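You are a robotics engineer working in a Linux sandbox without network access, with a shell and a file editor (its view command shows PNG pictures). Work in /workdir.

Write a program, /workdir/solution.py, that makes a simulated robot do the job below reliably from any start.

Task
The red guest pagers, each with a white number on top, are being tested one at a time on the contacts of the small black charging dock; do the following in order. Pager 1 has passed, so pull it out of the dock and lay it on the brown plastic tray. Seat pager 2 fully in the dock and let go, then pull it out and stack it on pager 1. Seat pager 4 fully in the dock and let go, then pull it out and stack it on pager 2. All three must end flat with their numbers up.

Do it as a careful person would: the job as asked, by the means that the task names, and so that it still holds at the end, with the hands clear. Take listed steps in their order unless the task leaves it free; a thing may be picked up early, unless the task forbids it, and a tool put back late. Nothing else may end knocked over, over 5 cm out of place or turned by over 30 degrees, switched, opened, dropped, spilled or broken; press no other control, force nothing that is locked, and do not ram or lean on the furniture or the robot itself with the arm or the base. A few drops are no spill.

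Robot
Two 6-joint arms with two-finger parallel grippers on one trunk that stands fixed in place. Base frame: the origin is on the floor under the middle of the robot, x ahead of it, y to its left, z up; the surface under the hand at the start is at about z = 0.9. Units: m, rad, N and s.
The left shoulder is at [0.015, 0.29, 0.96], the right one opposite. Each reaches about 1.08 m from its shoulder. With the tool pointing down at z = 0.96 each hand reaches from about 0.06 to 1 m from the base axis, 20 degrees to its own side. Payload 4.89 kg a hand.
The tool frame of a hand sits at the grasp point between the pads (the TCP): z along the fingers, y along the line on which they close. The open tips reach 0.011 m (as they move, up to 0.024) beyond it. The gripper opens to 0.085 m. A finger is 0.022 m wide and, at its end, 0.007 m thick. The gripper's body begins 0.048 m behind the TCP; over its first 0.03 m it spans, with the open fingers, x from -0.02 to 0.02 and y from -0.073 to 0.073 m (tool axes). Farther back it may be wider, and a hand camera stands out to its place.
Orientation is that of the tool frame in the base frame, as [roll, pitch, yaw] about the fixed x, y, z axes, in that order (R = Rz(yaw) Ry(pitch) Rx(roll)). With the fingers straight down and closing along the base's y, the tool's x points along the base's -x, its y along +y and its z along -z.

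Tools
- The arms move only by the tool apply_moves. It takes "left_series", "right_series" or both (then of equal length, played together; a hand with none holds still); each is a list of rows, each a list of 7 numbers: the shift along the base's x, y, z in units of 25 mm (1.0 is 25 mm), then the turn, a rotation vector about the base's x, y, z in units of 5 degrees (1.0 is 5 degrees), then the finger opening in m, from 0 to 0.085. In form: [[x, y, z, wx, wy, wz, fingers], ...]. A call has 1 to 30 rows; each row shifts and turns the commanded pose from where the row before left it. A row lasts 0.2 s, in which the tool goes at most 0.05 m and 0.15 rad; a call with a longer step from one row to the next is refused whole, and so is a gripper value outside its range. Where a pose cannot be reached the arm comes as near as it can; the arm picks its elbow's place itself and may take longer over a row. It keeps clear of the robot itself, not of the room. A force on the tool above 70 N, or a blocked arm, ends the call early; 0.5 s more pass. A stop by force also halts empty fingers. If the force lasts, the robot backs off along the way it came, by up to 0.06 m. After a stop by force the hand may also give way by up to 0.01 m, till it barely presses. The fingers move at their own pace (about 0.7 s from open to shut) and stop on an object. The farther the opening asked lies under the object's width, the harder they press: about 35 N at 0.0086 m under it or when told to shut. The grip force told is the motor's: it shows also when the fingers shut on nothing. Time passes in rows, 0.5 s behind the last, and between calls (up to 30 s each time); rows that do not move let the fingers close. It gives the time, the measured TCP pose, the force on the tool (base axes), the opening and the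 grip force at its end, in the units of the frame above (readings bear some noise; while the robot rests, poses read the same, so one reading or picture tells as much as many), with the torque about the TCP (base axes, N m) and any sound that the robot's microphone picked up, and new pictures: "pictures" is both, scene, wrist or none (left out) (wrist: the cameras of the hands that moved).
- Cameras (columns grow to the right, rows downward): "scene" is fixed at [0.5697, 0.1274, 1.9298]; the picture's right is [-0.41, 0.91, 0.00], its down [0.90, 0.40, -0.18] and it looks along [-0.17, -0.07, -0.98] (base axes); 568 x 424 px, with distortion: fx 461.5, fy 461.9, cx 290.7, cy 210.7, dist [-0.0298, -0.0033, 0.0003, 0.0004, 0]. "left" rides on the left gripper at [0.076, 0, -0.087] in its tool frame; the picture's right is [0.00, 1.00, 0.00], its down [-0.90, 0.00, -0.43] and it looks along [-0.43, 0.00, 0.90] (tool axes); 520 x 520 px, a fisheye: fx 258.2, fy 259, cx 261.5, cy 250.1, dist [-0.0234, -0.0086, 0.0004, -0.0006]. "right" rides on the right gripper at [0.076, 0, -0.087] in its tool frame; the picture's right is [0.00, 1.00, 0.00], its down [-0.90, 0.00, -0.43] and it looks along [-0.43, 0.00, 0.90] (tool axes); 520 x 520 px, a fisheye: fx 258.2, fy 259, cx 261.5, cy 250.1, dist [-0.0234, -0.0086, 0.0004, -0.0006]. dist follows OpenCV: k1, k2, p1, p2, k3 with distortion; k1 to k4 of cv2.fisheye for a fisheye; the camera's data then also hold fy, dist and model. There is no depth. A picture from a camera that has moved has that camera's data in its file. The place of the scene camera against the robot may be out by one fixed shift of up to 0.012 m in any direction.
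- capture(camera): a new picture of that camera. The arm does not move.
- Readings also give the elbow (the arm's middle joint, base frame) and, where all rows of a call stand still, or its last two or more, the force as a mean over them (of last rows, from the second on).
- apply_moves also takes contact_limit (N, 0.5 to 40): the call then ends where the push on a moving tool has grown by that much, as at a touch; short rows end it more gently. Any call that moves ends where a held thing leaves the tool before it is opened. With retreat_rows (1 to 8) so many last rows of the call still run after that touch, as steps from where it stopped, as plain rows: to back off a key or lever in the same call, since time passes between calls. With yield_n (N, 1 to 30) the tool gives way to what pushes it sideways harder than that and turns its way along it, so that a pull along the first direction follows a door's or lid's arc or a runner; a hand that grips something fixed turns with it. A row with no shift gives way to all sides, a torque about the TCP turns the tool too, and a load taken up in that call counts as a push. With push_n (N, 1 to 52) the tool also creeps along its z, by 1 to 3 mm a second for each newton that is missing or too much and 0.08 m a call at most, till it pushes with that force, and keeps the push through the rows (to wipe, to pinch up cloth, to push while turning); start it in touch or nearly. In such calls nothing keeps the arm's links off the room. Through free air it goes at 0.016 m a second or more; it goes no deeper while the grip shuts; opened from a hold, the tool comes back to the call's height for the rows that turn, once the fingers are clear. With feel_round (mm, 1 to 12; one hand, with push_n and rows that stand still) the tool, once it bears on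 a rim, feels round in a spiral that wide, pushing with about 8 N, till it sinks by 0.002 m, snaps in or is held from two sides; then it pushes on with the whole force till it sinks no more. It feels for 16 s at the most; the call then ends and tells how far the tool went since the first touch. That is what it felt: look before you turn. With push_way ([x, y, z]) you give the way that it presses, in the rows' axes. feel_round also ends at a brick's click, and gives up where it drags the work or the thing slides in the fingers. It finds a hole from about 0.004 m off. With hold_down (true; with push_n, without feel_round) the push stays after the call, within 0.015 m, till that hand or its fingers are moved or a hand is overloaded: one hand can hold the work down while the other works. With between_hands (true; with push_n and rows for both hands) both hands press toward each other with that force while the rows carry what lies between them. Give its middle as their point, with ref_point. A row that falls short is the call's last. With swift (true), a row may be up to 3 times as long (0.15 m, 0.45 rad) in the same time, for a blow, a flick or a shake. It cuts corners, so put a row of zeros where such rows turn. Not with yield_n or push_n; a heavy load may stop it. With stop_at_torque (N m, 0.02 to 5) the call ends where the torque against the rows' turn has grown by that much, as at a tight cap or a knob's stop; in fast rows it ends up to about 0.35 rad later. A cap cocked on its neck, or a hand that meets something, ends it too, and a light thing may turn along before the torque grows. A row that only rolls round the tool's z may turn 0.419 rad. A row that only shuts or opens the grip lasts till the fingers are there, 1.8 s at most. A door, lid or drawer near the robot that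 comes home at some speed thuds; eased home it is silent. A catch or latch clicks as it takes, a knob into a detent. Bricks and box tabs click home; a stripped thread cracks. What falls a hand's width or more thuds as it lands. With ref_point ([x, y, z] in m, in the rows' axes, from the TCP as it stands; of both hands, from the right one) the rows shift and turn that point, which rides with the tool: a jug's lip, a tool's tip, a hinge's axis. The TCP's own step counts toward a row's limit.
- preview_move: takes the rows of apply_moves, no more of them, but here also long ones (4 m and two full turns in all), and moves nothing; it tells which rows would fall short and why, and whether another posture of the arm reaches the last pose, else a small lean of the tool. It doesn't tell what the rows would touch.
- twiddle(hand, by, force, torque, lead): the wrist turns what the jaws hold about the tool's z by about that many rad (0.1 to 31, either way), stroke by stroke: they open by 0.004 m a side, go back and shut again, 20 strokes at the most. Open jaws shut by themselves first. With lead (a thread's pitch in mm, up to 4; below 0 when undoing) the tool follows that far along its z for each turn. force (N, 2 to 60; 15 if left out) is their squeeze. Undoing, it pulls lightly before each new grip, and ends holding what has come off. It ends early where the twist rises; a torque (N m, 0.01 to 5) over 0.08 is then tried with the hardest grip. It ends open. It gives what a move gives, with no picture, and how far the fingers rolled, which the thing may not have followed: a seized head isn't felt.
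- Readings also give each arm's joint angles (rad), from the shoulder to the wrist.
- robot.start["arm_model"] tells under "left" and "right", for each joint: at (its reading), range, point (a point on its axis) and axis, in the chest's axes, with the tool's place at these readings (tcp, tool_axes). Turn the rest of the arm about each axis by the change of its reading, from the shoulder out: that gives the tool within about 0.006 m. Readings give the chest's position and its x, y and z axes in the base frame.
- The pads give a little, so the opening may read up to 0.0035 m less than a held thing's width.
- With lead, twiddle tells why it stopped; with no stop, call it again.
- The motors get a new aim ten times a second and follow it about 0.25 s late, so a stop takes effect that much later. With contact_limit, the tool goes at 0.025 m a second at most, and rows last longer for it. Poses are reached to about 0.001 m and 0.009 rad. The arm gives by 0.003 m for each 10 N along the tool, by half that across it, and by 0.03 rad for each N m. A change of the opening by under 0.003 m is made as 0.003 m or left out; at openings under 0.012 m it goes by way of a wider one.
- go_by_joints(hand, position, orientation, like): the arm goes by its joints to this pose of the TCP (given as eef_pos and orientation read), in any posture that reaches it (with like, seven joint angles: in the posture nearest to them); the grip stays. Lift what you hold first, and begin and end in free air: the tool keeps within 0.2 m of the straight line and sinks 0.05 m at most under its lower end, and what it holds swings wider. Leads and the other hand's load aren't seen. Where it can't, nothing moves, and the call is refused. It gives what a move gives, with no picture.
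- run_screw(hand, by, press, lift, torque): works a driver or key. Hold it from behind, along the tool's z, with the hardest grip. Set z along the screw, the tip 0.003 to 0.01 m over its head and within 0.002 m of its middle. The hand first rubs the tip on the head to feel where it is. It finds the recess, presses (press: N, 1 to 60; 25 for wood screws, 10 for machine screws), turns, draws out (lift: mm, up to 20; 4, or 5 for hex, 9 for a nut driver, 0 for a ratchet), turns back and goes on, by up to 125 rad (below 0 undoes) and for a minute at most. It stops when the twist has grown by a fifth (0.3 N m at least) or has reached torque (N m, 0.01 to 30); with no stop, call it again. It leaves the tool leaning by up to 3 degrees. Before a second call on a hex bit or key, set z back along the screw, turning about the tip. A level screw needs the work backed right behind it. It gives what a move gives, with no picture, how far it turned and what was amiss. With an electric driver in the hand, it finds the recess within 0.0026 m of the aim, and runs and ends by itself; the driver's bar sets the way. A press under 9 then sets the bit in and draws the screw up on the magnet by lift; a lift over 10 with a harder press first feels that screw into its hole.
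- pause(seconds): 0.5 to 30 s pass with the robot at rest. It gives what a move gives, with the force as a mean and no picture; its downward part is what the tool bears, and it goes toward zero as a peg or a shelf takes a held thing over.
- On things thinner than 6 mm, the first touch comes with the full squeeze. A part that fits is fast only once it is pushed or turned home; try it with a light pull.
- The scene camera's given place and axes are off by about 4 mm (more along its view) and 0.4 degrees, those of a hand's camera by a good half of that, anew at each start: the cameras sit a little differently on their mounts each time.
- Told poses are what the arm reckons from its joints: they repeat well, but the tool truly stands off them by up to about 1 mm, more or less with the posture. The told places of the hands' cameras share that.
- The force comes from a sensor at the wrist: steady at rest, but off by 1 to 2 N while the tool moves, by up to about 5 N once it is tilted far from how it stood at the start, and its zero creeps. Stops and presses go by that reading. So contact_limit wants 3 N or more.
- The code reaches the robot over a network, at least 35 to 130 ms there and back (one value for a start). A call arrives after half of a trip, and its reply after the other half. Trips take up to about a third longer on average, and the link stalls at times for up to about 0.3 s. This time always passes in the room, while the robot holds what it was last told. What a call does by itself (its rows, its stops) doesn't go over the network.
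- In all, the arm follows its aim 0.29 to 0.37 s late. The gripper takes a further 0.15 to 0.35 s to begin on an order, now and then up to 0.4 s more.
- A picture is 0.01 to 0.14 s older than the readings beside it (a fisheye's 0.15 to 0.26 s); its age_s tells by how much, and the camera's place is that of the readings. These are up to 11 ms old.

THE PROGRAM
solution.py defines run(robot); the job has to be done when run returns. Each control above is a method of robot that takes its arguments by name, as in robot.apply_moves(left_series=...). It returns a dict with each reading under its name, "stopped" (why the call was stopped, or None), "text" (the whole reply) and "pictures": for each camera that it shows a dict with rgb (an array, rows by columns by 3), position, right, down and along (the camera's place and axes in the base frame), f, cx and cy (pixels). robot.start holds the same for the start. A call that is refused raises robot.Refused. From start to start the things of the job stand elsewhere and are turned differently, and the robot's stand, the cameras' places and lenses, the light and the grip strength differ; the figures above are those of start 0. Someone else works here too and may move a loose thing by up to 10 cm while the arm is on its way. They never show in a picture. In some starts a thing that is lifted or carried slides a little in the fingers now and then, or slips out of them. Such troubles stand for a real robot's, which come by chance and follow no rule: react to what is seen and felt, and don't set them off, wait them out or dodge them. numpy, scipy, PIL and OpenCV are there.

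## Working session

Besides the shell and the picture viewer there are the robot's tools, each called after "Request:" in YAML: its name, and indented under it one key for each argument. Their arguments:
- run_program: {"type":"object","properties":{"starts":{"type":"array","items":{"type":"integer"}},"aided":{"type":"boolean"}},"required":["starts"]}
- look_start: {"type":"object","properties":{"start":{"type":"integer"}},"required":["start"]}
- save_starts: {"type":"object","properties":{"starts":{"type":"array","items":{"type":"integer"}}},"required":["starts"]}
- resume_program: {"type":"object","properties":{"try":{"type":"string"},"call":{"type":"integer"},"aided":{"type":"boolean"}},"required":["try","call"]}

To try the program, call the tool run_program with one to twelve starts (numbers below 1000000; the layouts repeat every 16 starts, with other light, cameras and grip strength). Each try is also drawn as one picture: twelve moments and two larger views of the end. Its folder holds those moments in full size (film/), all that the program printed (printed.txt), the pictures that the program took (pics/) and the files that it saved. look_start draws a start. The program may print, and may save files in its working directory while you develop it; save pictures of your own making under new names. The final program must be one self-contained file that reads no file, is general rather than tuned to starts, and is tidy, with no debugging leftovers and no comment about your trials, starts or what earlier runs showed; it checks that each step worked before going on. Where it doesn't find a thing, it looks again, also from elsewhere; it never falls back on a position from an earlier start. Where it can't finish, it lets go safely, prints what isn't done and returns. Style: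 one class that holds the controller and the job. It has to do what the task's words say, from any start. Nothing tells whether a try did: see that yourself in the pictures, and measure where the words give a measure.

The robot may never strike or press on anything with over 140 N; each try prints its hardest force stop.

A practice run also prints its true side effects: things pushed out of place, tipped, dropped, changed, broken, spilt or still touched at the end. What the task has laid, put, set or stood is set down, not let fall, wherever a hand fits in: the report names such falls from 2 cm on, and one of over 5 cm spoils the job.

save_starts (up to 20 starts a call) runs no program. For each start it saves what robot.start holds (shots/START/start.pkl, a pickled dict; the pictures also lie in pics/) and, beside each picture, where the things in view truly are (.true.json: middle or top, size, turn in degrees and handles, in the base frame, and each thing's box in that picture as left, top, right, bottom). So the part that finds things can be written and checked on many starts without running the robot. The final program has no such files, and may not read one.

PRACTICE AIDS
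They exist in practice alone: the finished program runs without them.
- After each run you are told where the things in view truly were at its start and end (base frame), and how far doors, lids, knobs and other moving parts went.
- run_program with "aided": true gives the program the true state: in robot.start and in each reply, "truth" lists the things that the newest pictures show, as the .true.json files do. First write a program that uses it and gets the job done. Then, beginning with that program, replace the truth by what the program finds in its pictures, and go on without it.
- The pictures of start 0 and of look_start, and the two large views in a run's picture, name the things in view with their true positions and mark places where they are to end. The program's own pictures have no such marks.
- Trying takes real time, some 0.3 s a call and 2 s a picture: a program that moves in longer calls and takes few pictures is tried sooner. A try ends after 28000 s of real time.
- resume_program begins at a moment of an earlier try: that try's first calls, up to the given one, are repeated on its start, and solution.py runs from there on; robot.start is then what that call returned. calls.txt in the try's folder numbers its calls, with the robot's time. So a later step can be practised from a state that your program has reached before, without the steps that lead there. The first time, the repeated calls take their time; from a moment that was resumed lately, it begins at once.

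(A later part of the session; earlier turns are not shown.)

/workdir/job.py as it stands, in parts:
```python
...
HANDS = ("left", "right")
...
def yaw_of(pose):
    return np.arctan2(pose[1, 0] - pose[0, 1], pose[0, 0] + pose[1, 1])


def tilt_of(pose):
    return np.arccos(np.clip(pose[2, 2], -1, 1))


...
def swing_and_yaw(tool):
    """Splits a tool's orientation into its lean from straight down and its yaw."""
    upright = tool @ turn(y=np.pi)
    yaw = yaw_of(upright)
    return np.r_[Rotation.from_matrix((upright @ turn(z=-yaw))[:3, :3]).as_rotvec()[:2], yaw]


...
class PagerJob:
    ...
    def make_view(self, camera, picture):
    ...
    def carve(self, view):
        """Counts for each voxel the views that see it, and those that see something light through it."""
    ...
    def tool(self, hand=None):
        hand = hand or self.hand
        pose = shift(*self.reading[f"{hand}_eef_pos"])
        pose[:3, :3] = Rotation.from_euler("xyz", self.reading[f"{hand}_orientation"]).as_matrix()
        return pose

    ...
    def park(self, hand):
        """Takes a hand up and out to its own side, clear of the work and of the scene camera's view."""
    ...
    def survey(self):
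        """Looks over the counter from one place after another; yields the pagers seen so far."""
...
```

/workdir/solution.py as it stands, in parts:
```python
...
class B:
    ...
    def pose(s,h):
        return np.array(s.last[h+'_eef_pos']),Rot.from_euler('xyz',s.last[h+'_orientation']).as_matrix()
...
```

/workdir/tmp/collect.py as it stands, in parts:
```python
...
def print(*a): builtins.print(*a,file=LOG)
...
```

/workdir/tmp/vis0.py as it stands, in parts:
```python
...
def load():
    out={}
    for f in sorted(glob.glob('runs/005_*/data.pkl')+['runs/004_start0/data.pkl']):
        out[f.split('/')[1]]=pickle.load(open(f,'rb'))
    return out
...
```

```bash
cd /workdir && sed -n 480,860p job.py
```

```text
        results = []

        def seeds():
            yield near, None, (0.006, 0.004)
            for patch in patches:
                yield patch, None, (0.012, 0.007)
            for view in views[::-1]:
                for pose in self.stroke_seeds(view, wanted, near):
                    yield self.fit([view], pose, ON_PLANE, (.003, .002), wanted)[0], wanted, (.008, .006)
            for patch, yaw in product(patches, np.radians(np.arange(0, 180, 30))):
                centre = shift(*patch[:2, 3], self.level + WIDE / 2)
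                yield centre @ turn(z=yaw) @ turn(x=np.pi / 2), None, (0.02, 0.014, 0.007)

        for pose, number, reaches in seeds():
            result = self.refine(views, pose, others, number, reaches)
            if result.share > 0.45 and apart(result.pose, near) < 0.1:
                results.append(result)
                if result.share > (0.7 if result.number else 0.9):
                    break
        best = max(results, key=lambda result: result.score, default=None)
        if best is None and patches:
            return SimpleNamespace(pose=patches[0], number=None, share=0.0, score=0.0)
        if best is not None:
            best.pose = self.rested(views, best.pose, best.number, others)
        return best

    def rested(self, views, pose, number, others):
        """The pose made exact if the pager lies flat on the counter, tray, dock or a stack."""
        if abs(pose[2, 2]) < np.cos(np.radians(6)):
            return pose
        upright = pose if pose[2, 2] > 0 else pose @ turn(x=np.pi)
        level, _ = self.fit(views, flat(*pose[:3, 3], yaw_of(upright)), LEVEL, (.002, .0015, .001),
                            number, others)
        floor = self.level + THICK / 2
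        if self.dock is not None and np.linalg.norm((level - self.dock)[:2, 3]) < 0.01:
            floor += DOCK_FLOOR
        elif self.on_tray(level, -0.012):
            floor += TRAY_FLOOR
        z = floor + THICK * max(0, round((level[2, 3] - floor) / THICK))
        if abs(level[2, 3] - z) < 0.0035:
            ray = level[:3, 3] - np.mean([view.eye for view in views], 0)
            level[:3, 3] += ray * (z - level[2, 3]) / ray[2]
        return level if pose[2, 2] > 0 else level @ turn(x=np.pi)

    def other_pagers(self, number):
        return [pose for other, pose in self.pagers.items() if other not in (number, self.held)]

    def lamp_lit(self, view):
        spots = np.array(list(product((-0.001, 0, 0.001), (-0.001, 0, 0.001), (0,))))
        lamp, twin = (np.median(self.sample(view.rgb[..., 0], self.project(view, place(self.dock, p + spots))))
                      for p in DOCK_LAMPS)
        return lamp > 150 and lamp > 1.6 * twin

    # ---- What is in the way

    def carve(self, view):
        """Counts for each voxel the views that see it, and those that see something light through it."""
        cells = GRID[::2, ::2]
        points = np.array([np.dstack([cells, np.full(cells.shape[:2], self.level + z)]) for z in LAYERS])
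        shown = self.visible(view, points)
        bright = self.sample(view.rgb.max(-1), self.project(view, points))
        if shown[0].any():
            limit = np.clip(0.5 * np.median(bright[0][shown[0]]), 55, 90)
            self.views_of_voxel += shown
            self.views_through_voxel += shown & (bright > limit)

    def clutter(self):
        """Heights over the counter of the dark things that stand on it."""
        solid = self.views_through_voxel < 0.3 * self.views_of_voxel
        heights = (solid * (LAYERS[:, None, None] + 0.005)).max(0) * solid[:2].any(0)
        heights = cv2.morphologyEx(heights, cv2.MORPH_OPEN, np.ones((3, 3)))
        heights = np.kron(heights, np.ones((2, 2)))
        heights[np.linalg.norm(GRID - self.dock[:2, 3], axis=-1) < 0.1] = 0
        return heights

    def terrain(self, without=None):
        """Two maps of heights in the base frame: the job's own things, and the clutter."""
        known = np.full(GRID.shape[:2], self.level)
        boxes = [(self.dock, DOCK_WIDE, DOCK_WIDE, DOCK_HIGH),
                 (self.tray @ shift(z=TRAY_HIGH / 2 - TRAY_FLOOR), *TRAY_OUTER, TRAY_HIGH)]
        boxes += [(pose, WIDE, WIDE, THICK) for pose in self.other_pagers(without) + self.patches]
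        for pose, *size in boxes:
            steps = [np.linspace(-s / 2, s / 2, int(s / 0.003) + 2) for s in size]
            points = place(pose, np.stack(np.meshgrid(*steps), -1).reshape(-1, 3))
            np.maximum.at(known, self.cells(points), points[:, 2])
        return known, self.level + self.clutter() * (known == self.level)

    @staticmethod
    def cells(points):
        index = np.round((points[..., :2] - GRID[0, 0]) / CELL).astype(int)
        return tuple(np.moveaxis(np.clip(index, 0, np.array(GRID.shape[:2]) - 1), -1, 0))

    def depth_in(self, heights, points):
        return np.max(heights[self.cells(points)] - points[..., 2])

    # ---- What an arm can reach

    def arm_geometry(self, hand):
        model = self.robot.start["arm_model"][hand]
        point, axis = np.array(model["point"]), np.array(model["axis"])

        def across(a, b):
            return np.linalg.norm(np.cross(point[b] - point[a], axis[1]))

        return SimpleNamespace(
            base=point[0] + self.robot.start["chest position"], length=across(1, 3) + across(3, 4),
            offset=abs((point[5] - point[0]) @ axis[1]), link=across(4, 5),
            hand=abs((model["tcp"] - point[5]) @ axis[6]))

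    def reach(self, hand, tool):
        """The length of arm left over at a pose (below 0: out of reach), and the wrist's joints."""
        arm = self.arms[hand]
        wrist = tool[:3, 3] - arm.hand * tool[:3, 2]
        way = wrist - arm.base
        distance = np.hypot(way[0], way[1])
        if distance < 2 * arm.offset:
            return -1.0, None
        heading = np.arctan2(way[1], way[0]) + SIDE[hand] * np.arcsin(arm.offset / distance)
        normal = np.array([-np.sin(heading), np.cos(heading), 0])
        link = np.cross(tool[:3, 2], normal)
        if np.linalg.norm(link) < 0.5:
            return -1.0, None
        link /= np.linalg.norm(link)
        if link @ tool[:3, 0] > np.cos(np.radians(30)) or abs(swing_and_yaw(tool)[2]) > 2.9:
            return -1.0, None
        forearm_end = wrist - arm.link * link + SIDE[hand] * arm.offset * normal
        return arm.length - np.linalg.norm(forearm_end - arm.base), np.array([wrist, forearm_end])

    def pose_cost(self, hand, tool, terrain):
        """Infinite out of reach; else it grows near the end of the reach and near other things."""
        spare, joints = self.reach(hand, tool)
        if spare < 0.004:
            return np.inf
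        points = np.vstack([place(tool, HAND_POINTS), joints - [0, 0, 0.075]])
        known, clutter = (max(0, self.depth_in(heights, points)) for heights in terrain)
        return 150 * max(0, 0.02 - spare) + 2500 * known + 200 * clutter

    # ---- Moving

    def tool(self, hand=None):
        hand = hand or self.hand
        pose = shift(*self.reading[f"{hand}_eef_pos"])
        pose[:3, :3] = Rotation.from_euler("xyz", self.reading[f"{hand}_orientation"]).as_matrix()
        return pose

    def move(self, poses, hand=None, step=0.03, touch=None):
        """Goes straight from pose to pose; False if the arm was stopped or fell short."""
        hand = hand or self.hand
        rows, last = [], self.aim[hand]
        for pose in poses:
            way = pose[:3, 3] - last[:3, 3]
            spin = Rotation.from_matrix(pose[:3, :3] @ last[:3, :3].T).as_rotvec()
            count = int(max(np.linalg.norm(way) / step, np.linalg.norm(spin) / 0.13)) + 1
            rows += [[*way / count / 0.025, *np.degrees(spin) / count / 5, self.fingers[hand]]] * count
            last = pose
        rows += [[0] * 6 + [self.fingers[hand]]] * (0 if touch else 2)
        limit = {"contact_limit": touch} if touch else {}
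        for k in range(0, len(rows), 30):
            self.reading = self.robot.apply_moves(**{f"{hand}_series": rows[k:k + 30]}, **limit)
            if self.reading["stopped"]:
                break
        tool = self.tool(hand)
        arrived = not self.reading["stopped"] and apart(tool, last) < 0.004 \
            and angle_between(tool, last) < 0.04
        self.aim[hand] = last if arrived else tool
        return arrived

    def set_fingers(self, opening):
        self.fingers[self.hand] = opening
        self.reading = self.robot.apply_moves(**{f"{self.hand}_series": [[0] * 6 + [opening]] * 2})

    def holds(self):
        return abs(self.reading[f"{self.hand}_opening"] - WIDE) < 0.005 \
            and self.reading[f"{self.hand}_grasp_force"] > 8

    def route(self, start, end, terrain):
        """The corners of a short way that avoids tall things and, with a load, all things."""
        heights = np.maximum(*terrain) - self.level
        tall = distance_transform_edt(terrain[1] < self.level + 0.055) * CELL
        cost = 1 + 60 * np.clip((0.11 - tall) / 0.04, 0, 2)
        if self.held is not None:
            low = distance_transform_edt(heights < TRAY_HIGH + 0.004) * CELL
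            cost += 5 * np.clip((0.07 - low) / 0.025, 0, 1)
            cost += 5 * np.clip(distance_transform_edt(~self.counter) * CELL / 0.03, 0, 2)
        lower, upper = np.minimum(start, end) - 0.12, np.maximum(start, end) + [0.01, 0.12]
        nodes = [p for p in product(*[np.arange(a, b, 0.03) for a, b in zip(lower, upper)])
                 if self.reach(self.hand, pointing_down(*p, self.level + 0.1))[0] > 0.01]
        nodes = np.array([start, end] + nodes)
        ways = nodes[None] - nodes[:, None]
        legs = sum(cost[self.cells(nodes[:, None] + t * ways)] for t in (np.arange(20) + 0.5) / 20)
        lengths = np.linalg.norm(ways, axis=-1)
        legs = lengths * legs / 20 + 0.02 * (lengths > 0)
        total = legs[0][:, None] + legs + legs[1][None]
        first, second = np.unravel_index(total.argmin(), total.shape)
        return nodes[[0, first, second, 1]]

    def travel(self, goal):
        """Takes the working hand to a pose: round tall things and just over low ones."""
        start, terrain = self.aim[self.hand], self.terrain()
        corners = self.route(start[:2, 3], goal[:2, 3], terrain)
        run = np.r_[0, np.cumsum(np.linalg.norm(np.diff(corners, axis=0), axis=1) + 1e-6)]
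        angles = swing_and_yaw(start), swing_and_yaw(goal)
        step = 0.035 if self.held is None else 0.025
        count = int(max(run[-1] / (0.9 * step), np.linalg.norm(angles[1] - angles[0]) / 0.12)) + 1
        body = HAND_POINTS
        if self.held is not None:
            body = np.vstack([body, place(np.linalg.inv(self.grasp), PAGER_POINTS)])
        heights = maximum_filter(np.maximum(*terrain), 5)
        poses, needed = [], []
        for t in np.linspace(0, 1, count + 1):
            lean_x, lean_y, yaw = angles[0] + t * (angles[1] - angles[0])
            x, y = (np.interp(t * run[-1], run, c) for c in corners.T)
            z = start[2, 3] + t * (goal[2, 3] - start[2, 3])
            poses.append(shift(x, y, z) @ turn(lean_x, lean_y) @ pointing_down(0, 0, 0, yaw))
            needed.append(z + self.depth_in(heights, place(poses[-1], body)) + CLEAR - 0.002)
        for pose, z in zip(poses, maximum_filter1d(needed, 3)):
            while pose[2, 3] < z and self.reach(self.hand, shift(z=0.002) @ pose)[0] > 0.003:
                pose[2, 3] += 0.002
        if poses[0][2, 3] < start[2, 3] + 0.001:
            poses.pop(0)
        if poses[-1][2, 3] < goal[2, 3] + 0.01:
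            return self.move(poses[:-1] + [goal], step=step)
        return self.move(poses, step=step) and self.move([goal], touch=6)

    def back_off(self, distance):
        """Draws the tool back along its fingers, as far as the arm reaches."""
        tool = self.aim[self.hand]
        while distance > 0.01 and self.reach(self.hand, tool @ shift(z=-distance))[0] < 0.002:
            distance -= 0.004
        return self.move([tool @ shift(z=-distance)], step=0.015)

    def lookout(self, hand):
        return pointing_down(0.47, 0.18 * SIDE[hand], self.level + 0.32)

    def park(self, hand):
        """Takes a hand up and out to its own side, clear of the work and of the scene camera's view."""
        if hand == self.hand:
            self.travel(self.lookout(hand))
            self.hand = None
        x, y, _ = self.aim[hand][:3, 3]
        self.move([pointing_down(x, y, self.level + 0.34),
                   pointing_down(0.3, 0.55 * SIDE[hand], self.level + 0.4)], hand, step=0.045)

    def use(self, hand):
        """Makes this the working hand, with the other one parked."""
        if hand == self.hand:
            return
        if self.hand:
            self.park(self.hand)
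        self.hand = hand
        self.move([self.lookout(hand)], step=0.045)
        if self.dock is not None:
            self.dock = self.dock_by_hand.get(hand, self.dock)
            if hand not in self.dock_by_hand:
                self.measure_dock()

    # ---- Looking around

    def survey(self):
        """Looks over the counter from one place after another; yields the pagers seen so far."""
        if self.hand:
            self.park(self.hand)
        views = [self.look("scene")]
        self.carve(views[0])
        for hand in HANDS[::-1]:
            self.use(hand)
            for x, y in ((0.0, 0.0), (0.1, -0.12 * SIDE[hand])):
                self.move([shift(x, y, -x) @ self.lookout(hand)])
                views.append(self.look())
                self.find_tray(views)
                yield self.scan(views)

    def first_look(self):
        """Finds the dock by the pager in it, the tray and the other pagers."""
        for camera, picture in self.robot.start["pictures"].items():
            view = self.make_view(camera, picture)
            if camera in HANDS:
                self.carve(view)
        for hand in HANDS:
            self.park(hand)
        for found in self.survey():
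            found = [pager for pager in found if pager.share > 0.5]
            docked = max(found, key=lambda pager: pager.dark, default=None)
            if self.tray is not None and docked and docked.dark > 0.6 and len(found) > len(TO_TEST):
                break
        else:
            if self.tray is None or not docked or docked.dark < 0.4:
                raise RuntimeError("the dock or the tray is nowhere to be seen")
        x, y = docked.pose[:2, 3]
        yaw = (yaw_of(docked.pose) + np.pi / 4) % (np.pi / 2) - np.pi / 4
        self.dock = flat(x, y, self.level + DOCK_HIGH / 2, yaw)
        self.note([pager for pager in found if pager is not docked])
        self.pagers[PASSED] = flat(x, y, self.level + DOCK_FLOOR + THICK / 2, yaw)
        self.read_close.add(PASSED)
        places = np.array([pose[:3, 3] for pose in [self.tray] + [pager.pose for pager in found]])
        self.counter = cv2.fillConvexPoly(np.zeros(GRID.shape[:2], np.uint8), cv2.convexHull(
            np.int32(self.cells(places)[::-1]).T.copy()), 1) > 0

    def note(self, found):
        """Remembers what far views show, but for pagers known to be there already."""
        self.patches = []
        for pager in sorted(found, key=lambda pager: pager.match):
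            if any(np.linalg.norm((pose - pager.pose)[:2, 3]) < 0.04 for pose in self.pagers.values()):
                continue
            if pager.number and pager.number not in self.read_close:
                self.pagers[pager.number] = pager.pose
            else:
                self.patches.append(pager.pose)

    def measure_dock(self):
        """Fits the dock from close by; its known height sets the camera right along its view."""
        for back, up in ((0.04, 0.085), (0.08, 0.11), (0.0, 0.07), (0.12, 0.09), (0.16, 0.12)):
            tool = pointing_down(self.dock[0, 3] - back, self.dock[1, 3], self.level + up)
            if self.reach(self.hand, tool)[0] < 0.006:
                continue
            self.travel(tool)
            view = self.look()
            pose, _ = self.fit([view], self.dock, ON_PLANE, (0.02, 0.012, 0.006), dock=True)
            pose, share = self.fit([view], pose, LEVEL, (0.004, 0.002, 0.0015, 0.001), dock=True)
            error = (self.level + DOCK_HIGH / 2 - pose[2, 3]) / view.axes[2, 2]
            if share > 0.55 and abs(error) < 0.03:
                self.sight[self.hand] += error
                view.eye += error * view.axes[:, 2]
                self.dock = self.dock_by_hand[self.hand] = shift(*error * view.axes[:, 2]) @ pose
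                self.lamp_works |= self.lamp_lit(view)
                return
        raise RuntimeError("the dock can't be made out from close by")

    def viewpoint(self, near, views):
        """A hand and a pose from which to look at a place, away from the earlier views."""
        terrain = self.terrain()
        x, y, z = near[:3, 3]
        best = (np.inf, None, None)
        for hand, yaw, beyond, up in product(HANDS, np.radians(np.arange(-135, 136, 45)),
                                             (0.045, 0.0, -0.04), (0.065, 0.1, 0.14)):
            if hand == self.hand and not views and abs(yaw) < 0.1:
                yaw = (yaw_of(near) + np.pi / 4) % (np.pi / 2) - np.pi / 4
            tool = pointing_down(x, y, z + up, yaw) @ shift(x=-beyond)
            eye = place(tool, CAMERA)
            cost = self.pose_cost(hand, shift(z=-0.015) @ tool, terrain) + 12 * (hand != self.hand) \
                + abs(yaw) + 40 * up + 30 * abs(beyond - 0.045) * (len(views) < 2) \
                + sum(150 * max(0, 0.1 - np.linalg.norm((eye - view.eye)[:2])) for view in views)
            if cost < best[0] and self.reach(hand, tool)[0] > 0.004:
                best = (cost, hand, tool)
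        return best[1:]

    def examine(self, near, wanted):
        """Looks closely at a place until the pager there is read; True if it is the wanted one."""
        views, result = [], None
        for _ in range(5):
            hand, tool = self.viewpoint(near, views)
            if hand is None:
                break
            self.use(hand)
            self.travel(tool)
            views.append(self.look())
            result = self.recognise(views[-3:], near, wanted)
            if len(views) > 1 and (result is None or result.share < 0.6):
                result = self.recognise(views[-1:], near, wanted)
            if result is None:
                break
            unmoved = result.share > 0.7 and apart(result.pose, near) < 0.012 and result.pose[2, 2] > 0.99
            if not result.number and unmoved and wanted in self.read_close \
                    and apart(self.pagers.get(wanted, np.eye(4)), result.pose) < 0.012:
                result.number = wanted
            near = result.pose
            if result.number and result.share > 0.55 and (tilt_of(near) < 1e-3 or len(views) > 1):
                break
        self.patches = [pose for pose in self.patches if apart(pose, near) > 0.05]
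        if wanted in self.pagers and apart(self.pagers[wanted], near) < 0.11:
            del self.pagers[wanted]
            self.read_close.discard(wanted)
        if result is not None and result.number:
            self.pagers[result.number] = result.pose
            self.read_close.add(result.number)
        elif result is not None and result.share > 0.75 and abs(result.pose[2, 2]) > 0.9:
            self.pagers[wanted] = result.pose @ turn(x=np.pi * (result.pose[2, 2] > 0))
        if wanted not in self.pagers and views:
            for patch in self.red_patches(views[-1], self.other_pagers(wanted) + self.patches):
                if 0.05 < apart(patch, near) < 0.25:
                    self.patches.insert(0, patch)
```

```bash
cd /workdir && sed -n 860,1240p job.py; cat tmp/off.py tmp/t_far.py
```

```text
                    self.patches.insert(0, patch)
        return wanted in self.pagers

    def find(self, number):
        """Fixes a pager's pose: where it was last, at other red patches, then after a new survey."""
        if number in self.pagers and self.examine(self.pagers[number], number):
            return
        surveys = self.survey()
        while True:
            for _ in range(6):
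                near = self.pagers.get(number, self.patches[0] if self.patches else None)
                if near is not None and self.examine(near, number):
                    return
            found = next(surveys, None)
            if found is None:
                raise RuntimeError(f"pager {number} is nowhere to be seen")
            self.pagers = {n: pose for n, pose in self.pagers.items() if n in self.set_down}
            self.read_close &= self.set_down
            self.note(found)

    # ---- Choosing grasps and places

    @staticmethod
    def grasp_pose(quarter, lean, depth, along):
        """The tool in a pager's frame, its lowest fingertip corner that deep below the nearer face."""
        face = np.sign(np.cos(lean))
        tip = TIP_SHUT * abs(np.cos(lean)) + FINGER * abs(np.sin(lean))
        return quarter @ shift(along, 0, face * (THICK / 2 - depth + tip)) @ turn(y=np.pi + lean)

    def best_goal(self, hand, grasp, goals, terrain):
        """The cheapest of the goals (cost, pager's pose) for a pager held like this."""
        best = (np.inf, None)
        for cost, goal in sorted(goals, key=lambda goal: goal[0]):
            if cost >= best[0]:
                break
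            tool = goal @ grasp
            cost += self.pose_cost(hand, tool, terrain) + abs(swing_and_yaw(tool)[2]) \
                + 6 * tilt_of(tool @ turn(y=np.pi))
            if cost < best[0]:
                cost += self.pose_cost(hand, shift(z=HOVER) @ tool, terrain)
                best = min(best, (cost, goal), key=lambda option: option[0])
        return best

    def plan(self, number, goals, leans):
        """The cheapest hand and grasp for taking a pager to one of the goals."""
        pager, terrain = self.pagers[number], self.terrain(number)
        at_dock = min(apart(pose, self.dock) for pose in (pager, goals[0][1])) < 0.04
        options = []
        for hand, quarter, lean, along in product(HANDS, QUARTERS, np.radians(leans), (0, -.016, .016)):
            for depth in (SHALLOW,) if at_dock and len(leans) < 9 else (DEEP, SHALLOW):
                grasp = self.grasp_pose(quarter, lean, depth, along)
                tool = pager @ grasp
                if tool[2, 2] > -0.5:
                    continue
                cost = self.pose_cost(hand, tool, terrain) + 4 * (hand != self.hand) + 250 * abs(along) \
                    + self.pose_cost(hand, tool @ shift(z=-HOVER), terrain) + 20 * abs(np.sin(lean)) \
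                    + abs(swing_and_yaw(tool)[2]) + 6 * tilt_of(tool @ turn(y=np.pi)) \
                    + (2 + 20 * abs(np.sin(lean))) * (depth == SHALLOW)
                options.append((cost, hand, grasp))
        best = SimpleNamespace(cost=np.inf, hand=self.hand, grasp=None)
        for cost, hand, grasp in sorted(options, key=lambda option: option[0]):
            if cost >= best.cost:
                break
            cost += self.best_goal(hand, grasp, goals, terrain)[0]
            if cost < best.cost:
                best = SimpleNamespace(cost=cost, hand=hand, grasp=grasp)
        return best

    def dock_goals(self):
        seated = self.dock @ shift(z=DOCK_FLOOR + (THICK - DOCK_HIGH) / 2)
        return [(0, seated @ quarter) for quarter in QUARTERS]

    def tray_goals(self):
        """Places on the tray, the middle first, and those at which one hand reaches a full stack."""
        goals = []
        for u, v in product(np.arange(-3, 4) * 0.02, np.arange(-1, 2) * 0.015):
            pose = self.tray @ shift(u, v, THICK / 2)
            top = pointing_down(*pose[:2, 3], pose[2, 3] + len(TO_TEST) * THICK + 2 * HOVER)
            spare = max(min(self.reach(hand, tool)[0] for tool in
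                            (top, pointing_down(*self.dock[:2, 3], self.level + 0.075))) for hand in HANDS)
            if all(np.linalg.norm((pose - other)[:2, 3]) > 0.1 for other in self.other_pagers(PASSED)):
                cost = 40 * abs(u) + 120 * abs(v) + 300 * np.clip(0.012 - spare, 0, 0.03)
                goals += [(cost, pose @ quarter) for quarter in QUARTERS]
        return goals

    def stack_goals(self, below):
        return [(0, self.pagers[below] @ shift(z=THICK) @ quarter) for quarter in QUARTERS]

    def spare_goals(self, number):
        """Free places on the counter that both hands reach; a pager on its face goes on edge first."""
        pager = self.pagers[number]
        room = distance_transform_edt(np.maximum(*self.terrain(number)) < self.level + 0.003) * CELL
        room = np.minimum(room, 0.04 + distance_transform_edt(self.counter) * CELL)
        spots = sorted((15 * np.linalg.norm(spot - pager[:2, 3]) + 200 * max(0, 0.1 - r), *spot)
                       for spot, r in zip(GRID[::6, ::6].reshape(-1, 2), room[::6, ::6].ravel())
                       if r > 0.06 and all(self.reach(hand, pointing_down(*spot, self.level + 0.1))[0] > 0.02
                                           for hand in HANDS))
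        rests = [shift(z=THICK / 2)]
        if pager[2, 2] < -0.5:
            rests = [shift(z=WIDE / 2) @ turn(x=np.pi / 2) @ quarter for quarter in QUARTERS]
        return [(cost, flat(x, y, self.level, yaw) @ rest) for cost, x, y in spots[:3]
                for yaw in np.radians(np.arange(0, 360, 30)) for rest in rests]

    # ---- Taking and putting

    def check_grasp(self, view):
        """Measures how the pager sits in the fingers; False if it isn't seen there."""
        expected = view.tool @ np.linalg.inv(self.grasp)
        others = [pose for pose in self.other_pagers(self.held) if apart(pose, expected) < 0.2]
        number = self.read_number([view], expected)[0]
        for reaches in ((0.004,), (0.012, 0.007)):
            result = self.refine([view], expected, others, self.held if number == self.held else None, reaches)
            if result.share > 0.6:
                break
        else:
            return False
        pose = min((result.pose @ flip @ quarter for flip in (np.eye(4), turn(x=np.pi)) for quarter in QUARTERS),
                   key=lambda pose: angle_between(pose, expected))
        axis = view.tool[:3, 1]
        pitch = Rotation.from_matrix(pose[:3, :3] @ expected[:3, :3].T).as_rotvec() @ axis
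        pitch *= abs(pitch) > np.radians(4)
        pose[:3, :3] = (turn(*pitch * axis) @ expected)[:3, :3]
        self.grasp = np.linalg.inv(pose) @ view.tool
        return True

    def take(self, number, grasp):
        """Grips a pager and lifts it; False if it has moved or isn't held afterwards."""
        pager = self.pagers[number]
        if not self.travel(pager @ grasp @ shift(z=-HOVER)):
            return False
        result = self.recognise([self.look()], pager, number)
        if result is None or result.number not in (None, number):
            return False
        if result.share > 0.6:
            seen = min((result.pose @ flip @ quarter for flip in (np.eye(4), turn(x=np.pi))
                        for quarter in QUARTERS), key=lambda pose: angle_between(pose, pager))
            if apart(seen, pager) > 0.008 or angle_between(seen, pager) > 0.15:
                self.pagers[number] = seen
                return False
            if tilt_of(pager) < 1e-3 and tilt_of(seen) < 1e-3:
                pager = self.pagers[number] = seen
        tool = pager @ grasp
        self.move([tool @ shift(z=-0.014), tool], step=0.005, touch=5)
        if apart(self.tool(), tool) < 0.004:
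            self.set_fingers(SHUT)
            if self.holds():
                self.held, self.grasp = number, grasp
                self.set_down.discard(number)
                if self.check_grasp(self.look()) and apart(self.grasp, grasp) < 0.008:
                    lift = max(CLEAR, self.level + DOCK_HIGH + CLEAR - place(pager, PAGER_POINTS)[:, 2].min())
                    self.move([shift(z=lift) @ tool], step=0.01)
                    return self.still_held()
        self.let_go()
        return False

    def still_held(self):
        """Keeps track of the held pager; if it has fallen, clears the hand and forgets how it lies."""
        pager = self.pagers[self.held] = self.tool() @ np.linalg.inv(self.grasp)
        if self.holds():
            return True
        print(f"Pager {self.held} slipped out of the fingers.")
        self.pagers[self.held] = flat(*pager[:2, 3], self.level + THICK / 2, yaw_of(pager))
        self.read_close.discard(self.held)
        self.held = None
        self.back_off(0.03)
        self.set_fingers(OPEN)
        return False

    def let_go(self):
        self.held = None
        self.set_fingers(OPEN)
        self.back_off(0.045)

    def carry(self, goal):
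        """Carries the held pager to a pose of its own; False if it fell or didn't get there."""
        self.travel(goal @ self.grasp)
        return self.still_held() and apart(self.pagers[self.held], goal) < 0.006

    def put(self, goal, over):
        """Lowers the held pager onto its goal by touch and lets go; False if it doesn't get there."""
        for _ in range(3):
            if not self.carry(shift(z=over) @ goal):
                return False
            grasp = self.grasp
            self.check_grasp(self.look())
            if self.reach(self.hand, shift(z=over) @ goal @ self.grasp)[0] < 0.002:
                self.grasp = grasp
            tool = goal @ self.grasp
            self.move([shift(z=over - 0.002) @ tool], step=0.01)
            for force in (5, 9):
                if self.holds():
                    self.move([shift(z=-0.008) @ tool], step=0.004, touch=force)
                if self.tool()[2, 3] < tool[2, 3] + 0.004:
                    break
            if not self.still_held():
                return False
            if self.tool()[2, 3] < tool[2, 3] + 0.006:
                self.pagers[self.held] = goal
                self.set_down.add(self.held)
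                self.let_go()
                return True
            self.move([shift(z=over) @ tool], step=0.01)
        return False

    def put_aside(self):
        """Lays the held pager on a free place, or else lowers it where it is."""
        number = self.held
        goal = self.best_goal(self.hand, self.grasp, self.spare_goals(number), self.terrain())[1]
        if goal is None or not self.put(goal, CLEAR):
            if self.held is not None:
                self.move([shift(z=-0.15) @ self.aim[self.hand]], step=0.005, touch=5)
                if self.still_held():
                    self.let_go()
        self.set_down.discard(number)
        self.read_close.discard(number)

    def fetch(self, number, goals):
        """Takes a pager such that it can go to a goal; lays it aside first where that isn't possible."""
        leans = (0, -5, 5, -10, 10)
        if number in self.pagers and self.pagers[number][2, 2] > 0.9 and goals():
            self.use(self.plan(number, goals(), leans).hand)
        self.find(number)
        plan = self.plan(number, goals(), leans) if goals() else None
        if plan is None or plan.cost > 30:
            spare = self.spare_goals(number)
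            detour = self.plan(number, spare, [a for a in range(-180, 180, 10) if not 60 < abs(a) < 120]) \
                if spare else None
            if detour and detour.cost + 12 < (plan.cost if plan else np.inf):
                self.use(detour.hand)
                if self.take(number, detour.grasp):
                    self.put_aside()
                return False
        if plan is None or plan.grasp is None:
            raise RuntimeError(f"no hand can take pager {number} where it has to go")
        self.use(plan.hand)
        return self.take(number, plan.grasp)

    def deliver(self, goals, over):
        goal = self.best_goal(self.hand, self.grasp, goals, self.terrain())[1]
        return goal is not None and self.put(goal, over)

    def halt_before(self, goals):
        """Carries the pager to where the hand's camera looks down on a goal beside it."""
        terrain, options = self.terrain(), []
        for cost, goal in goals:
            tool = goal @ self.grasp
            ahead = tool[:3, 0] * [1, 1, 0] / np.linalg.norm(tool[:2, 0])
            halt = shift(*-0.09 * ahead) @ goal
            halt[2, 3] = max(goal[2, 3], self.level + DOCK_HIGH + THICK / 2) + CLEAR
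            cost += self.best_goal(self.hand, self.grasp, [(0, goal)], terrain)[0] \
                + self.pose_cost(self.hand, halt @ self.grasp, terrain) \
                + 12 * apart(halt, self.pagers[self.held]) + 15 * (halt[0, 3] < goal[0, 3] - 0.04)
            options.append((cost, halt))
        cost, halt = min(options, key=lambda option: option[0], default=(np.inf, None))
        return cost < np.inf and self.carry(halt)

    # ---- The job

    def is_seated(self, number):
        """Looks whether the pager lies flat on the dock's floor, and whether the lamp agrees."""
        seated = self.dock_goals()[0][1]
        tool = pointing_down(*seated[:2, 3], seated[2, 3] + 0.0215 + HOVER, yaw_of(self.dock))
        if angle_between(self.aim[self.hand], tool) > 0.3:
            self.travel(tool)
        self.robot.pause(seconds=1.0)
        view = self.look()
        result = self.recognise([view], self.pagers[number], number)
        if result is None or result.share < 0.5 or result.number not in (None, number):
            return False
        self.pagers[number] = result.pose
        if self.lamp_works:
            return self.lamp_lit(view) and apart(result.pose, seated) < 0.009
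        return abs(result.pose[2, 3] - seated[2, 3]) < 0.003 and apart(result.pose, seated) < 0.007

    def seat(self, number):
        for _ in range(14):
            if self.fetch(number, self.dock_goals):
                if self.deliver(self.dock_goals(), DOCK_HIGH - DOCK_FLOOR + CLEAR) and self.is_seated(number):
                    return
                if self.held is not None:
                    self.put_aside()
        raise RuntimeError(f"pager {number} doesn't go into the dock")

    def in_place(self, number, below):
        """Whether a pager was set down, number up, on the tray or squarely on the one below."""
        if number not in self.set_down or number not in self.pagers or tilt_of(self.pagers[number]) > 0.1:
            return False
        pager = self.pagers[number]
        if below is None:
            return self.on_tray(pager, -0.004) and abs(pager[2, 3] - self.tray[2, 3] - THICK / 2) < 0.005
        way = (pager - self.pagers[below])[:3, 3]
        return np.linalg.norm(way[:2]) < 0.009 and abs(way[2] - THICK) < 0.005

    def look_at_tray(self):
        if not self.find_tray([self.look(camera) for camera in (*HANDS, "scene")]):
            print("The tray isn't in view.")
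            return False
        return True

    def lay_on_tray(self, number):
        for _ in range(3):
            tray = self.tray
            if not self.halt_before(self.tray_goals()) or not self.look_at_tray():
                return False
            if apart(tray, self.tray) < 0.03:
                return self.deliver(self.tray_goals(), DOCK_HIGH - TRAY_FLOOR + CLEAR) and self.look_at_tray()
        return False

    def lay_on_stack(self, lower):
        """Looks at the stack's top from beside it, then lays the held pager on it."""
        below = lower[-1]
        for _ in range(3):
            if not self.halt_before(self.stack_goals(below)):
                return False
            top = self.pagers[below]
            pagers, self.pagers = self.pagers, {n: p for n, p in self.pagers.items() if n not in lower}
            result = self.recognise([self.look()], top, below)
            self.pagers = pagers
            if result is None or result.share < 0.6 or result.number not in (None, below) \
                    or tilt_of(result.pose) > 0.1 or abs(result.pose[2, 3] - top[2, 3]) > 0.005:
                self.read_close.discard(below)
                return False
            moved = apart(result.pose, top) > 0.012
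            for number in lower if moved else lower[-1:]:
                self.pagers[number] = shift(z=self.pagers[number][2, 3] - top[2, 3]) @ result.pose
            if not moved:
                return self.deliver(self.stack_goals(below), CLEAR)
            self.look_at_tray()
        return False

    def stack(self, numbers):
        """Builds or mends the stack of these pagers, the first on the tray."""
        for _ in range(16):
            k = next((k for k, number in enumerate(numbers)
                      if not self.in_place(number, numbers[k - 1] if k else None)), None)
            if k is None:
                return
            number, lower = numbers[k], numbers[:k]
            covering = [n for n in numbers[k + 1:] if n in self.set_down and n in self.pagers
                        and number in self.pagers and apart(self.pagers[n], self.pagers[number]) < 0.06]
            if covering:
                if self.fetch(covering[-1], lambda: self.spare_goals(covering[-1])):
                    self.put_aside()
                continue
            if not self.fetch(number, (lambda: self.stack_goals(lower[-1])) if lower else self.tray_goals):
                continue
            if self.lay_on_stack(lower) if lower else self.lay_on_tray(number):
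                self.find(number)
            elif self.held is not None:
                self.put_aside()
                if lower:
                    self.find(lower[-1])
                self.look_at_tray()
        raise RuntimeError(f"pager {numbers[-1]} doesn't stay in its place on the tray")

    def run(self):
        stacked = [PASSED]
        steps = [(f"lay pager {PASSED} on the tray", self.stack, list(stacked))]
        for number in TO_TEST:
            stacked.append(number)
            steps += [(f"seat pager {number} in the dock", self.seat, number),
                      (f"stack pager {number} on pager {stacked[-2]}", self.stack, list(stacked))]
        try:
            self.first_look()
            self.measure_dock()
            while steps:
                text, action, argument = steps[0]
                action(argument)
                print(f"Done: {text}.")
                steps.pop(0)
        except (RuntimeError, self.robot.Refused) as trouble:
            print(f"Stopped, because {trouble}. Not done: {'; '.join(step[0] for step in steps)}.")
            if self.held is not None:
                self.put_aside()
        if self.hand and self.dock is not None:
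            self.park(self.hand)


def run(robot):
    PagerJob(robot).run()
import sys; sys.path.insert(0,'.'); sys.path.insert(0,'tmp')
import pickle, json, glob, time, numpy as np, cv2
import job as J
from job import *
class Fake:
    def __init__(s,start): s.start=start
def mk(i):
    s=pickle.load(open(f'shots/{i}/start.pkl','rb')); j=PagerJob(Fake(s))
    views={c:j.make_view(c,p) for c,p in s['pictures'].items()}
    T=[t for c in views for t in json.load(open(f'shots/{i}/pics/000_{c}.true.json'))['things']]
    return j,views,T
def dview(j,d,holding=False):
    h=d['cam']
    if h!='scene':
        j.reading=dict(j.reading); j.reading[h+'_eef_pos']=d['pose'][0]; j.reading[h+'_orientation']=Rotation.from_matrix(d['pose'][1]).as_euler('xyz'); j.hand=h
    v=j.make_view(h,d['pic']); v.holding=holding; return v
def truths(T):
    dock=np.array([t for t in T if t['name']=='pager dock'][0]['top']); tr=[t for t in T if t['name']=='order tray' and 'top' in t][0]
    p5=dock+[-.148,.16,.002]; ps={tuple(t['centre']):t for t in T if t['name']=='guest pager' and t['centre'][2]<.915 and np.linalg.norm(t['centre']-p5)>.01}
    ps=sorted(ps.values(),key=lambda t:t['centre'][0])
    P={1:flat(*dock[:2],.921,np.pi/2),5:flat(*p5,np.pi/2),2:flat(*ps[0]['centre'],np.radians(ps[0]['yaw'])),4:flat(*ps[1]['centre'],np.radians(ps[1]['yaw']))}
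    return flat(*dock[:2],.9125),flat(*tr['top'][:2],.904,np.radians(tr['yaw'])),P
from off import *
for i in [int(a) for a in sys.argv[1:]] or range(16):
    j,views,T=mk(i); dock,tray,P=truths(T); t0=time.time()
    ok=j.find_tray(list(views.values())); t1=time.time()
    dy=(np.degrees(yaw_of(j.tray)-yaw_of(tray))+90)%180-90
    out=[]
    for f in j.scan(list(views.values())):
        n=min(P,key=lambda n:apart(P[n],f.pose)); e=np.linalg.norm((P[n]-f.pose)[:2,3])
        out.append(f"{n if e<.03 else 'X'+str(f.pose[:2,3].round(2))}>{f.number} e{e*1000:.0f} s{f.share:.1f} m{f.match:.1f} d{f.dark:.1f}")
    print(i,f'tray {apart(j.tray,tray)*1000:.0f}mm {dy:.0f}d |',' | '.join(sorted(out)),f'{t1-t0:.1f} {time.time()-t1:.1f}s')
```

View /workdir/start0/pics/000_scene.png

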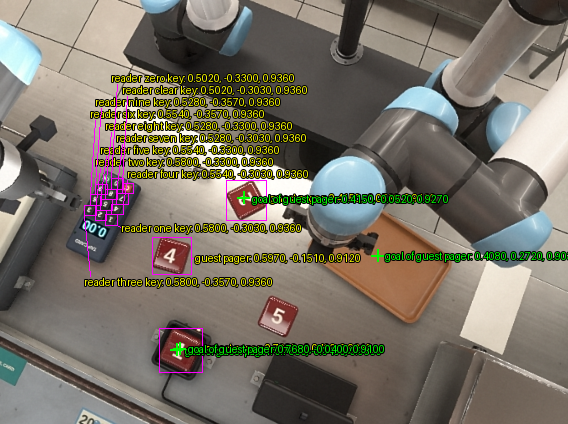

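```bash
cd /workdir && df -h . | tail -1; nproc; ls runs/005_start1 runs/005_start1/pics | head -30; cat runs/005_start1/pics/$(ls runs/005_start1/pics | grep json | head -3 | tail -1) | head -c 900; echo; head -5 runs/005_start1/calls.txt | cut -c1-250; python -c "
import pickle
d=pickle.load(open('runs/005_start1/data.pkl','rb'))
print(d[3]['name']); print([t for t in d[3]['truth']][:6])
print(d[3]['pic'].keys())
"; cat tmp/collect.py | head -60
```

```text
/dev/vda        252G  1.9G   80G   3% /
2
runs/005_start1:
calls.txt
data.pkl
film
film.png
log.txt
pics
printed.txt
solution.py

runs/005_start1/pics:
000_left.json
000_left.png
000_right.json
000_right.png
000_scene.json
000_scene.png
002_scene.json
002_scene.png
004_right.json
004_right.png
006_right.json
006_right.png
010_right.json
010_right.png
012_right.json
012_right.png
015_right.json
015_right.png
017_right.json
{"position": [0.6639, -0.1885, 1.8598], "right": [0.743, 0.6693, 0.0], "down": [0.6269, -0.696, -0.3502], "along": [-0.2344, 0.2602, -0.9367], "f": 393.9, "cx": 290.7, "cy": 210.7, "fy": 394.2, "dist": [-0.0298, -0.0033, 0.0003, 0.0004, 0], "model": "radial", "age_s": 0.027}
1 3.6 s apply_moves
2 3.6 s capture
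3 6.0 s apply_moves
4 6.1 s capture
5 8.5 s apply_moves
p1_hover
[{'name': 'guest pager', 'centre': [0.768, -0.04, 0.921], 'size': [0.072, 0.072, 0.024], 'yaw': 90.0, 'tilt': 0, 'foot_top_z': [0.909, 0.933]}, {'name': 'order tray', 'top': [0.419, 0.248, 0.903], 'size': [0.25, 0.14], 'yaw': 60.0}, {'name': 'guest pager', 'centre': [0.511, -0.091, 0.912], 'size': [0.072, 0.072, 0.024], 'yaw': -63.0, 'tilt': 0, 'foot_top_z': [0.9, 0.924]}, {'name': 'pager dock', 'top': [0.768, -0.04, 0.91], 'size': [0.08, 0.08], 'yaw': -90.0}, {'name': 'guest pager', 'centre': [0.603, -0.203, 0.912], 'size': [0.072, 0.072, 0.024], 'yaw': 121.0, 'tilt': 0, 'foot_top_z': [0.9, 0.924]}, {'name': 'guest pager', 'centre': [0.62, 0.12, 0.912], 'size': [0.072, 0.072, 0.024], 'yaw': 90.0, 'tilt': 0, 'foot_top_z': [0.9, 0.924]}]
dict_keys(['position', 'right', 'down', 'along', 'f', 'cx', 'cy', 'fy', 'dist', 'model', 'age_s', 'rgb'])
import numpy as np, pickle
from scipy.spatial.transform import Rotation as Rot
def down(yaw, tilt=0.0):
    R=Rot.from_euler('z',yaw).as_matrix()@np.diag([-1.,1,-1])
    return R@Rot.from_euler('y',tilt).as_matrix()
def wrap(a): return (a+np.pi/4)%(np.pi/2)-np.pi/4
LOG=open('log.txt','w')
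import builtins
def print(*a): builtins.print(*a,file=LOG)
class B:
    def __init__(s,robot):
        s.r=robot; s.last=robot.start; s.n=0; s.data=[]
        s.cmd={h:s.pose(h) for h in ('left','right')}
        s.g={h:0.085 for h in ('left','right')}
    def pose(s,h):
        return np.array(s.last[h+'_eef_pos']),Rot.from_euler('xyz',s.last[h+'_orientation']).as_matrix()
    def go(s,h,p,R=None,g=None,step=0.04,rest=2,**kw):
        p0,R0=s.cmd[h]
        if R is None: R=R0
        if g is not None: s.g[h]=g
        d=np.array(p)-p0; w=Rot.from_matrix(R@R0.T).as_rotvec()
        n=int(max(1,np.ceil(np.linalg.norm(d)/step),np.ceil(np.linalg.norm(w)/0.13)))
        rows=[list(d/n/0.025)+list(np.degrees(w/n)/5)+[s.g[h]]]*n+[[0]*6+[s.g[h]]]*rest
        s.cmd[h]=(np.array(p,float),R)
        while rows:
            s.last=s.r.apply_moves(**{h+'_series':rows[:30]},**kw); rows=rows[30:]
            if s.last['stopped']: break
        if s.last['stopped'] or np.linalg.norm(s.pose(h)[0]-p)>0.004: s.cmd[h]=(s.pose(h)[0],R)
        s.rep(h,'go',p)
        return s.last
    def grip(s,h,g):
        s.g[h]=g
        s.last=s.r.apply_moves(**{h+'_series':[[0]*6+[g]]*3}); s.rep(h,'grip')
    def rep(s,h,tag,p=None):
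        l=s.last
        ex=[x for x in l['text'].split('\n') if not x.startswith(('t:','left','right','chest'))]
        print(tag,None if p is None else np.round(p,4),'t',l['t'],l[h+'_eef_pos'],'F',l[h+'_ft_force'],'o',l[h+'_opening'],l[h+'_grasp_force'],ex)
    def snap(s,h,name):
        r=s.r.capture(camera=h)
        tr=[t for t in r['truth'] if t['name'] in('guest pager','pager dock','order tray')]
        s.data.append(dict(name=name,cam=h,pic=r['pictures'][h],truth=tr,pose=s.pose(h) if h!='scene' else None,opening=s.last.get(h+'_opening')))
        s.truth=tr
        return tr
    def pager(s,near):
        c=[t for t in s.truth if t['name']=='guest pager']
        t=min(c,key=lambda t:np.linalg.norm(np.array(t['centre'])-near))
        print('    pager',t['centre'],t['yaw'],t['tilt'])
        return np.array(t['centre']),wrap(np.radians(t['yaw']))
def run(robot):
    b=B(robot)
    try: job(b,robot)
    finally: pickle.dump(b.data,open('data.pkl','wb')); LOG.close()
def job(b,robot):
    T=robot.start['truth']
    dock=np.array([t for t in T if t['name']=='pager dock'][0]['top'])
    tray=np.array([t for t in T if t['name']=='order tray' and 'top' in t][0]['top'])
    ps=[np.array(t['centre']) for t in T if t['name']=='guest pager' and t['centre'][2]<0.915 and np.linalg.norm(np.array(t['centre'][:2])-dock[:2]-[-0.148,0.16])>0.01]
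    ps.sort(key=lambda p:p[0])
    dl=np.linalg.norm(dock[:2]-[0.06,0.42]); dr=max(np.linalg.norm(dock[:2]-[0.06,-0.42]),np.linalg.norm(tray[:2]-[0.06,-0.42])-0.03)
    h='left' if dl<dr else 'right'; o='right' if h=='left' else 'left'; sg=1 if h=='left' else -1
```

```bash
cd /workdir && cat > tmp/debug.py <<'EOF'


# ======== debug suffix (dev only)
import pickle, time, traceback, copy
LOG = open('log.txt', 'w')
DEPTH = [0]
def log(*a):
    print('  ' * DEPTH[0] + ' '.join(str(x) for x in a), file=LOG, flush=True)
def fmt(x):
    if isinstance(x, np.ndarray) and x.shape == (4, 4):
        if x[2, 2] < -0.3:
            s = np.degrees(swing_and_yaw(x))
            return 'T(%.4f %.4f %.4f y%.0f l%.0f)' % (*x[:3, 3], s[2], np.hypot(s[0], s[1]))
        return 'P(%.4f %.4f %.4f y%.1f t%.1f)' % (*x[:3, 3], np.degrees(yaw_of(x)), np.degrees(tilt_of(x)))
    if isinstance(x, SimpleNamespace):
        if hasattr(x, 'rgb'): return 'view:' + x.camera
        return '{' + ' '.join(f'{k}={fmt(v)}' for k, v in vars(x).items()) + '}'
    if isinstance(x, (list, tuple)):
        return '[' + ', '.join(fmt(v) for v in x[:5]) + (' ..%d' % len(x) if len(x) > 5 else '') + ']'
    if isinstance(x, (float, np.floating)): return '%.3f' % x
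    if isinstance(x, np.ndarray): return str(np.round(x, 3).tolist()) if x.size < 12 else 'arr'
    if callable(x): return 'fn'
    return str(x)
class Proxy:
    def __init__(s, robot):
        s.r = robot; s.start = robot.start; s.Refused = robot.Refused; s.n = 0; s.truth = None; s.t = 0
    def __getattr__(s, name):
        def call(**kw):
            s.n += 1
            r = getattr(s.r, name)(**kw)
            s.t = r.get('t', s.t)
            if name == 'capture':
                s.truth = [t for t in r.get('truth', []) if t['name'] in ('guest pager', 'pager dock', 'order tray')]
                log(f'#{s.n} capture', kw['camera'], [(t['centre'], t['yaw'], t.get('tilt')) for t in s.truth if 'centre' in t and t['name'] == 'guest pager'])
            elif name == 'apply_moves':
                for h in HANDS:
                    if h + '_series' in kw:
                        log(f'#{s.n} t={s.t} {h} rows={len(kw[h + "_series"])} lim={kw.get("contact_limit")} ->', r[h + '_eef_pos'], 'F', r[h + '_ft_force'],
                            'o', r[h + '_opening'], r[h + '_grasp_force'], 'STOP ' + str(r['stopped']) if r['stopped'] else '',
                            [x for x in r['text'].split('\n') if not x.startswith(('t:', 'left', 'right', 'chest'))] or '')
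            return r
        return call
class Debug(PagerJob):
    data = []
    def look(self, camera=None):
        view = super().look(camera)
        self.data.append(dict(call=self.robot.n, cam=view.camera, tool=view.tool, holding=view.holding, truth=self.robot.truth, held=self.held, grasp=self.grasp,
                              sight=dict(self.sight), pagers=copy.deepcopy(self.pagers), dock=self.dock, tray=self.tray, hand=self.hand,
                              stack=[f.name for f in traceback.extract_stack()[:-1] if f.name != 'wrapped'][-3:]))
        return view
def wrap(name, enter):
    fn = getattr(Debug, name)
    def wrapped(self, *a, **k):
        t0 = time.process_time()
        if enter:
            log('>', name, *[fmt(x) for x in a if not (isinstance(x, list) and len(x) > 3)]); DEPTH[0] += 1
        try:
            r = fn(self, *a, **k)
        finally:
            if enter: DEPTH[0] -= 1
        extra = ''
        if name == 'recognise' and r is not None and self.robot.truth:
            ps = [t for t in self.robot.truth if t['name'] == 'guest pager' and 'centre' in t]
            if ps:
                t = min(ps, key=lambda t: np.linalg.norm(t['centre'] - r.pose[:3, 3]))
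                extra = 'ERR %s yaw %.1f' % (np.round(1000 * (r.pose[:3, 3] - t['centre']), 1), (np.degrees(yaw_of(r.pose)) - t['yaw'] + 45) % 90 - 45)
        if name == 'check_grasp': extra = 'pager in tool ' + fmt(np.linalg.inv(self.grasp)[:3, 3] * 1000) + ' at ' + fmt(self.tool() @ np.linalg.inv(self.grasp))
        if name == 'measure_dock': extra = fmt(self.dock) + ' sight ' + str(self.sight) + ' lamp ' + str(self.lamp_works)
        if name in ('find_tray',): extra = fmt(self.tray)
        if name == 'first_look': extra = fmt(self.dock) + str({n: fmt(p) for n, p in self.pagers.items()}) + fmt(self.patches)
        if r is not None or extra or not enter:
            log('<', name, fmt(r), extra, '(%.1fs)' % (time.process_time() - t0))
        return r
    setattr(Debug, name, wrapped)
for n_ in 'first_look measure_dock examine find take put put_aside fetch halt_before is_seated seat lay_on_tray lay_on_stack stack travel park'.split():
    if hasattr(Debug, n_): wrap(n_, True)
for n_ in 'scan find_tray recognise plan check_grasp lamp_lit in_place'.split():
    if hasattr(Debug, n_): wrap(n_, False)
def run(robot):
    job = Debug(Proxy(robot))
    try:
        MAIN(job)
    except Exception:
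        log(traceback.format_exc()); print(traceback.format_exc()[-700:])
    finally:
        pickle.dump(dict(views=job.data, gain=job.gain, seen=job.views_of_voxel, through=job.views_through_voxel, start={k: v for k, v in robot.start.items() if k != 'pictures'}), open('meta.pkl', 'wb'))
        print('time', job.robot.t, 'calls', job.robot.n, 'pics', len(job.data))
def MAIN(job):
    job.run()
EOF
cat > tmp/dev.sh <<'EOF'
#!/bin/bash
cd /workdir && cat job.py tmp/debug.py $1 > solution.py && python -c "import solution" && echo built
EOF
chmod +x tmp/dev.sh
cat > tmp/main_survey.py <<'EOF'
def MAIN(job):
    for camera, picture in job.robot.start["pictures"].items():
        view = job.make_view(camera, picture)
        if camera in HANDS: job.carve(view)
    for hand in HANDS: job.park(hand)
    for k,found in enumerate(job.survey()):
        if k==1: break
EOF
tmp/dev.sh
```

```text
built
```

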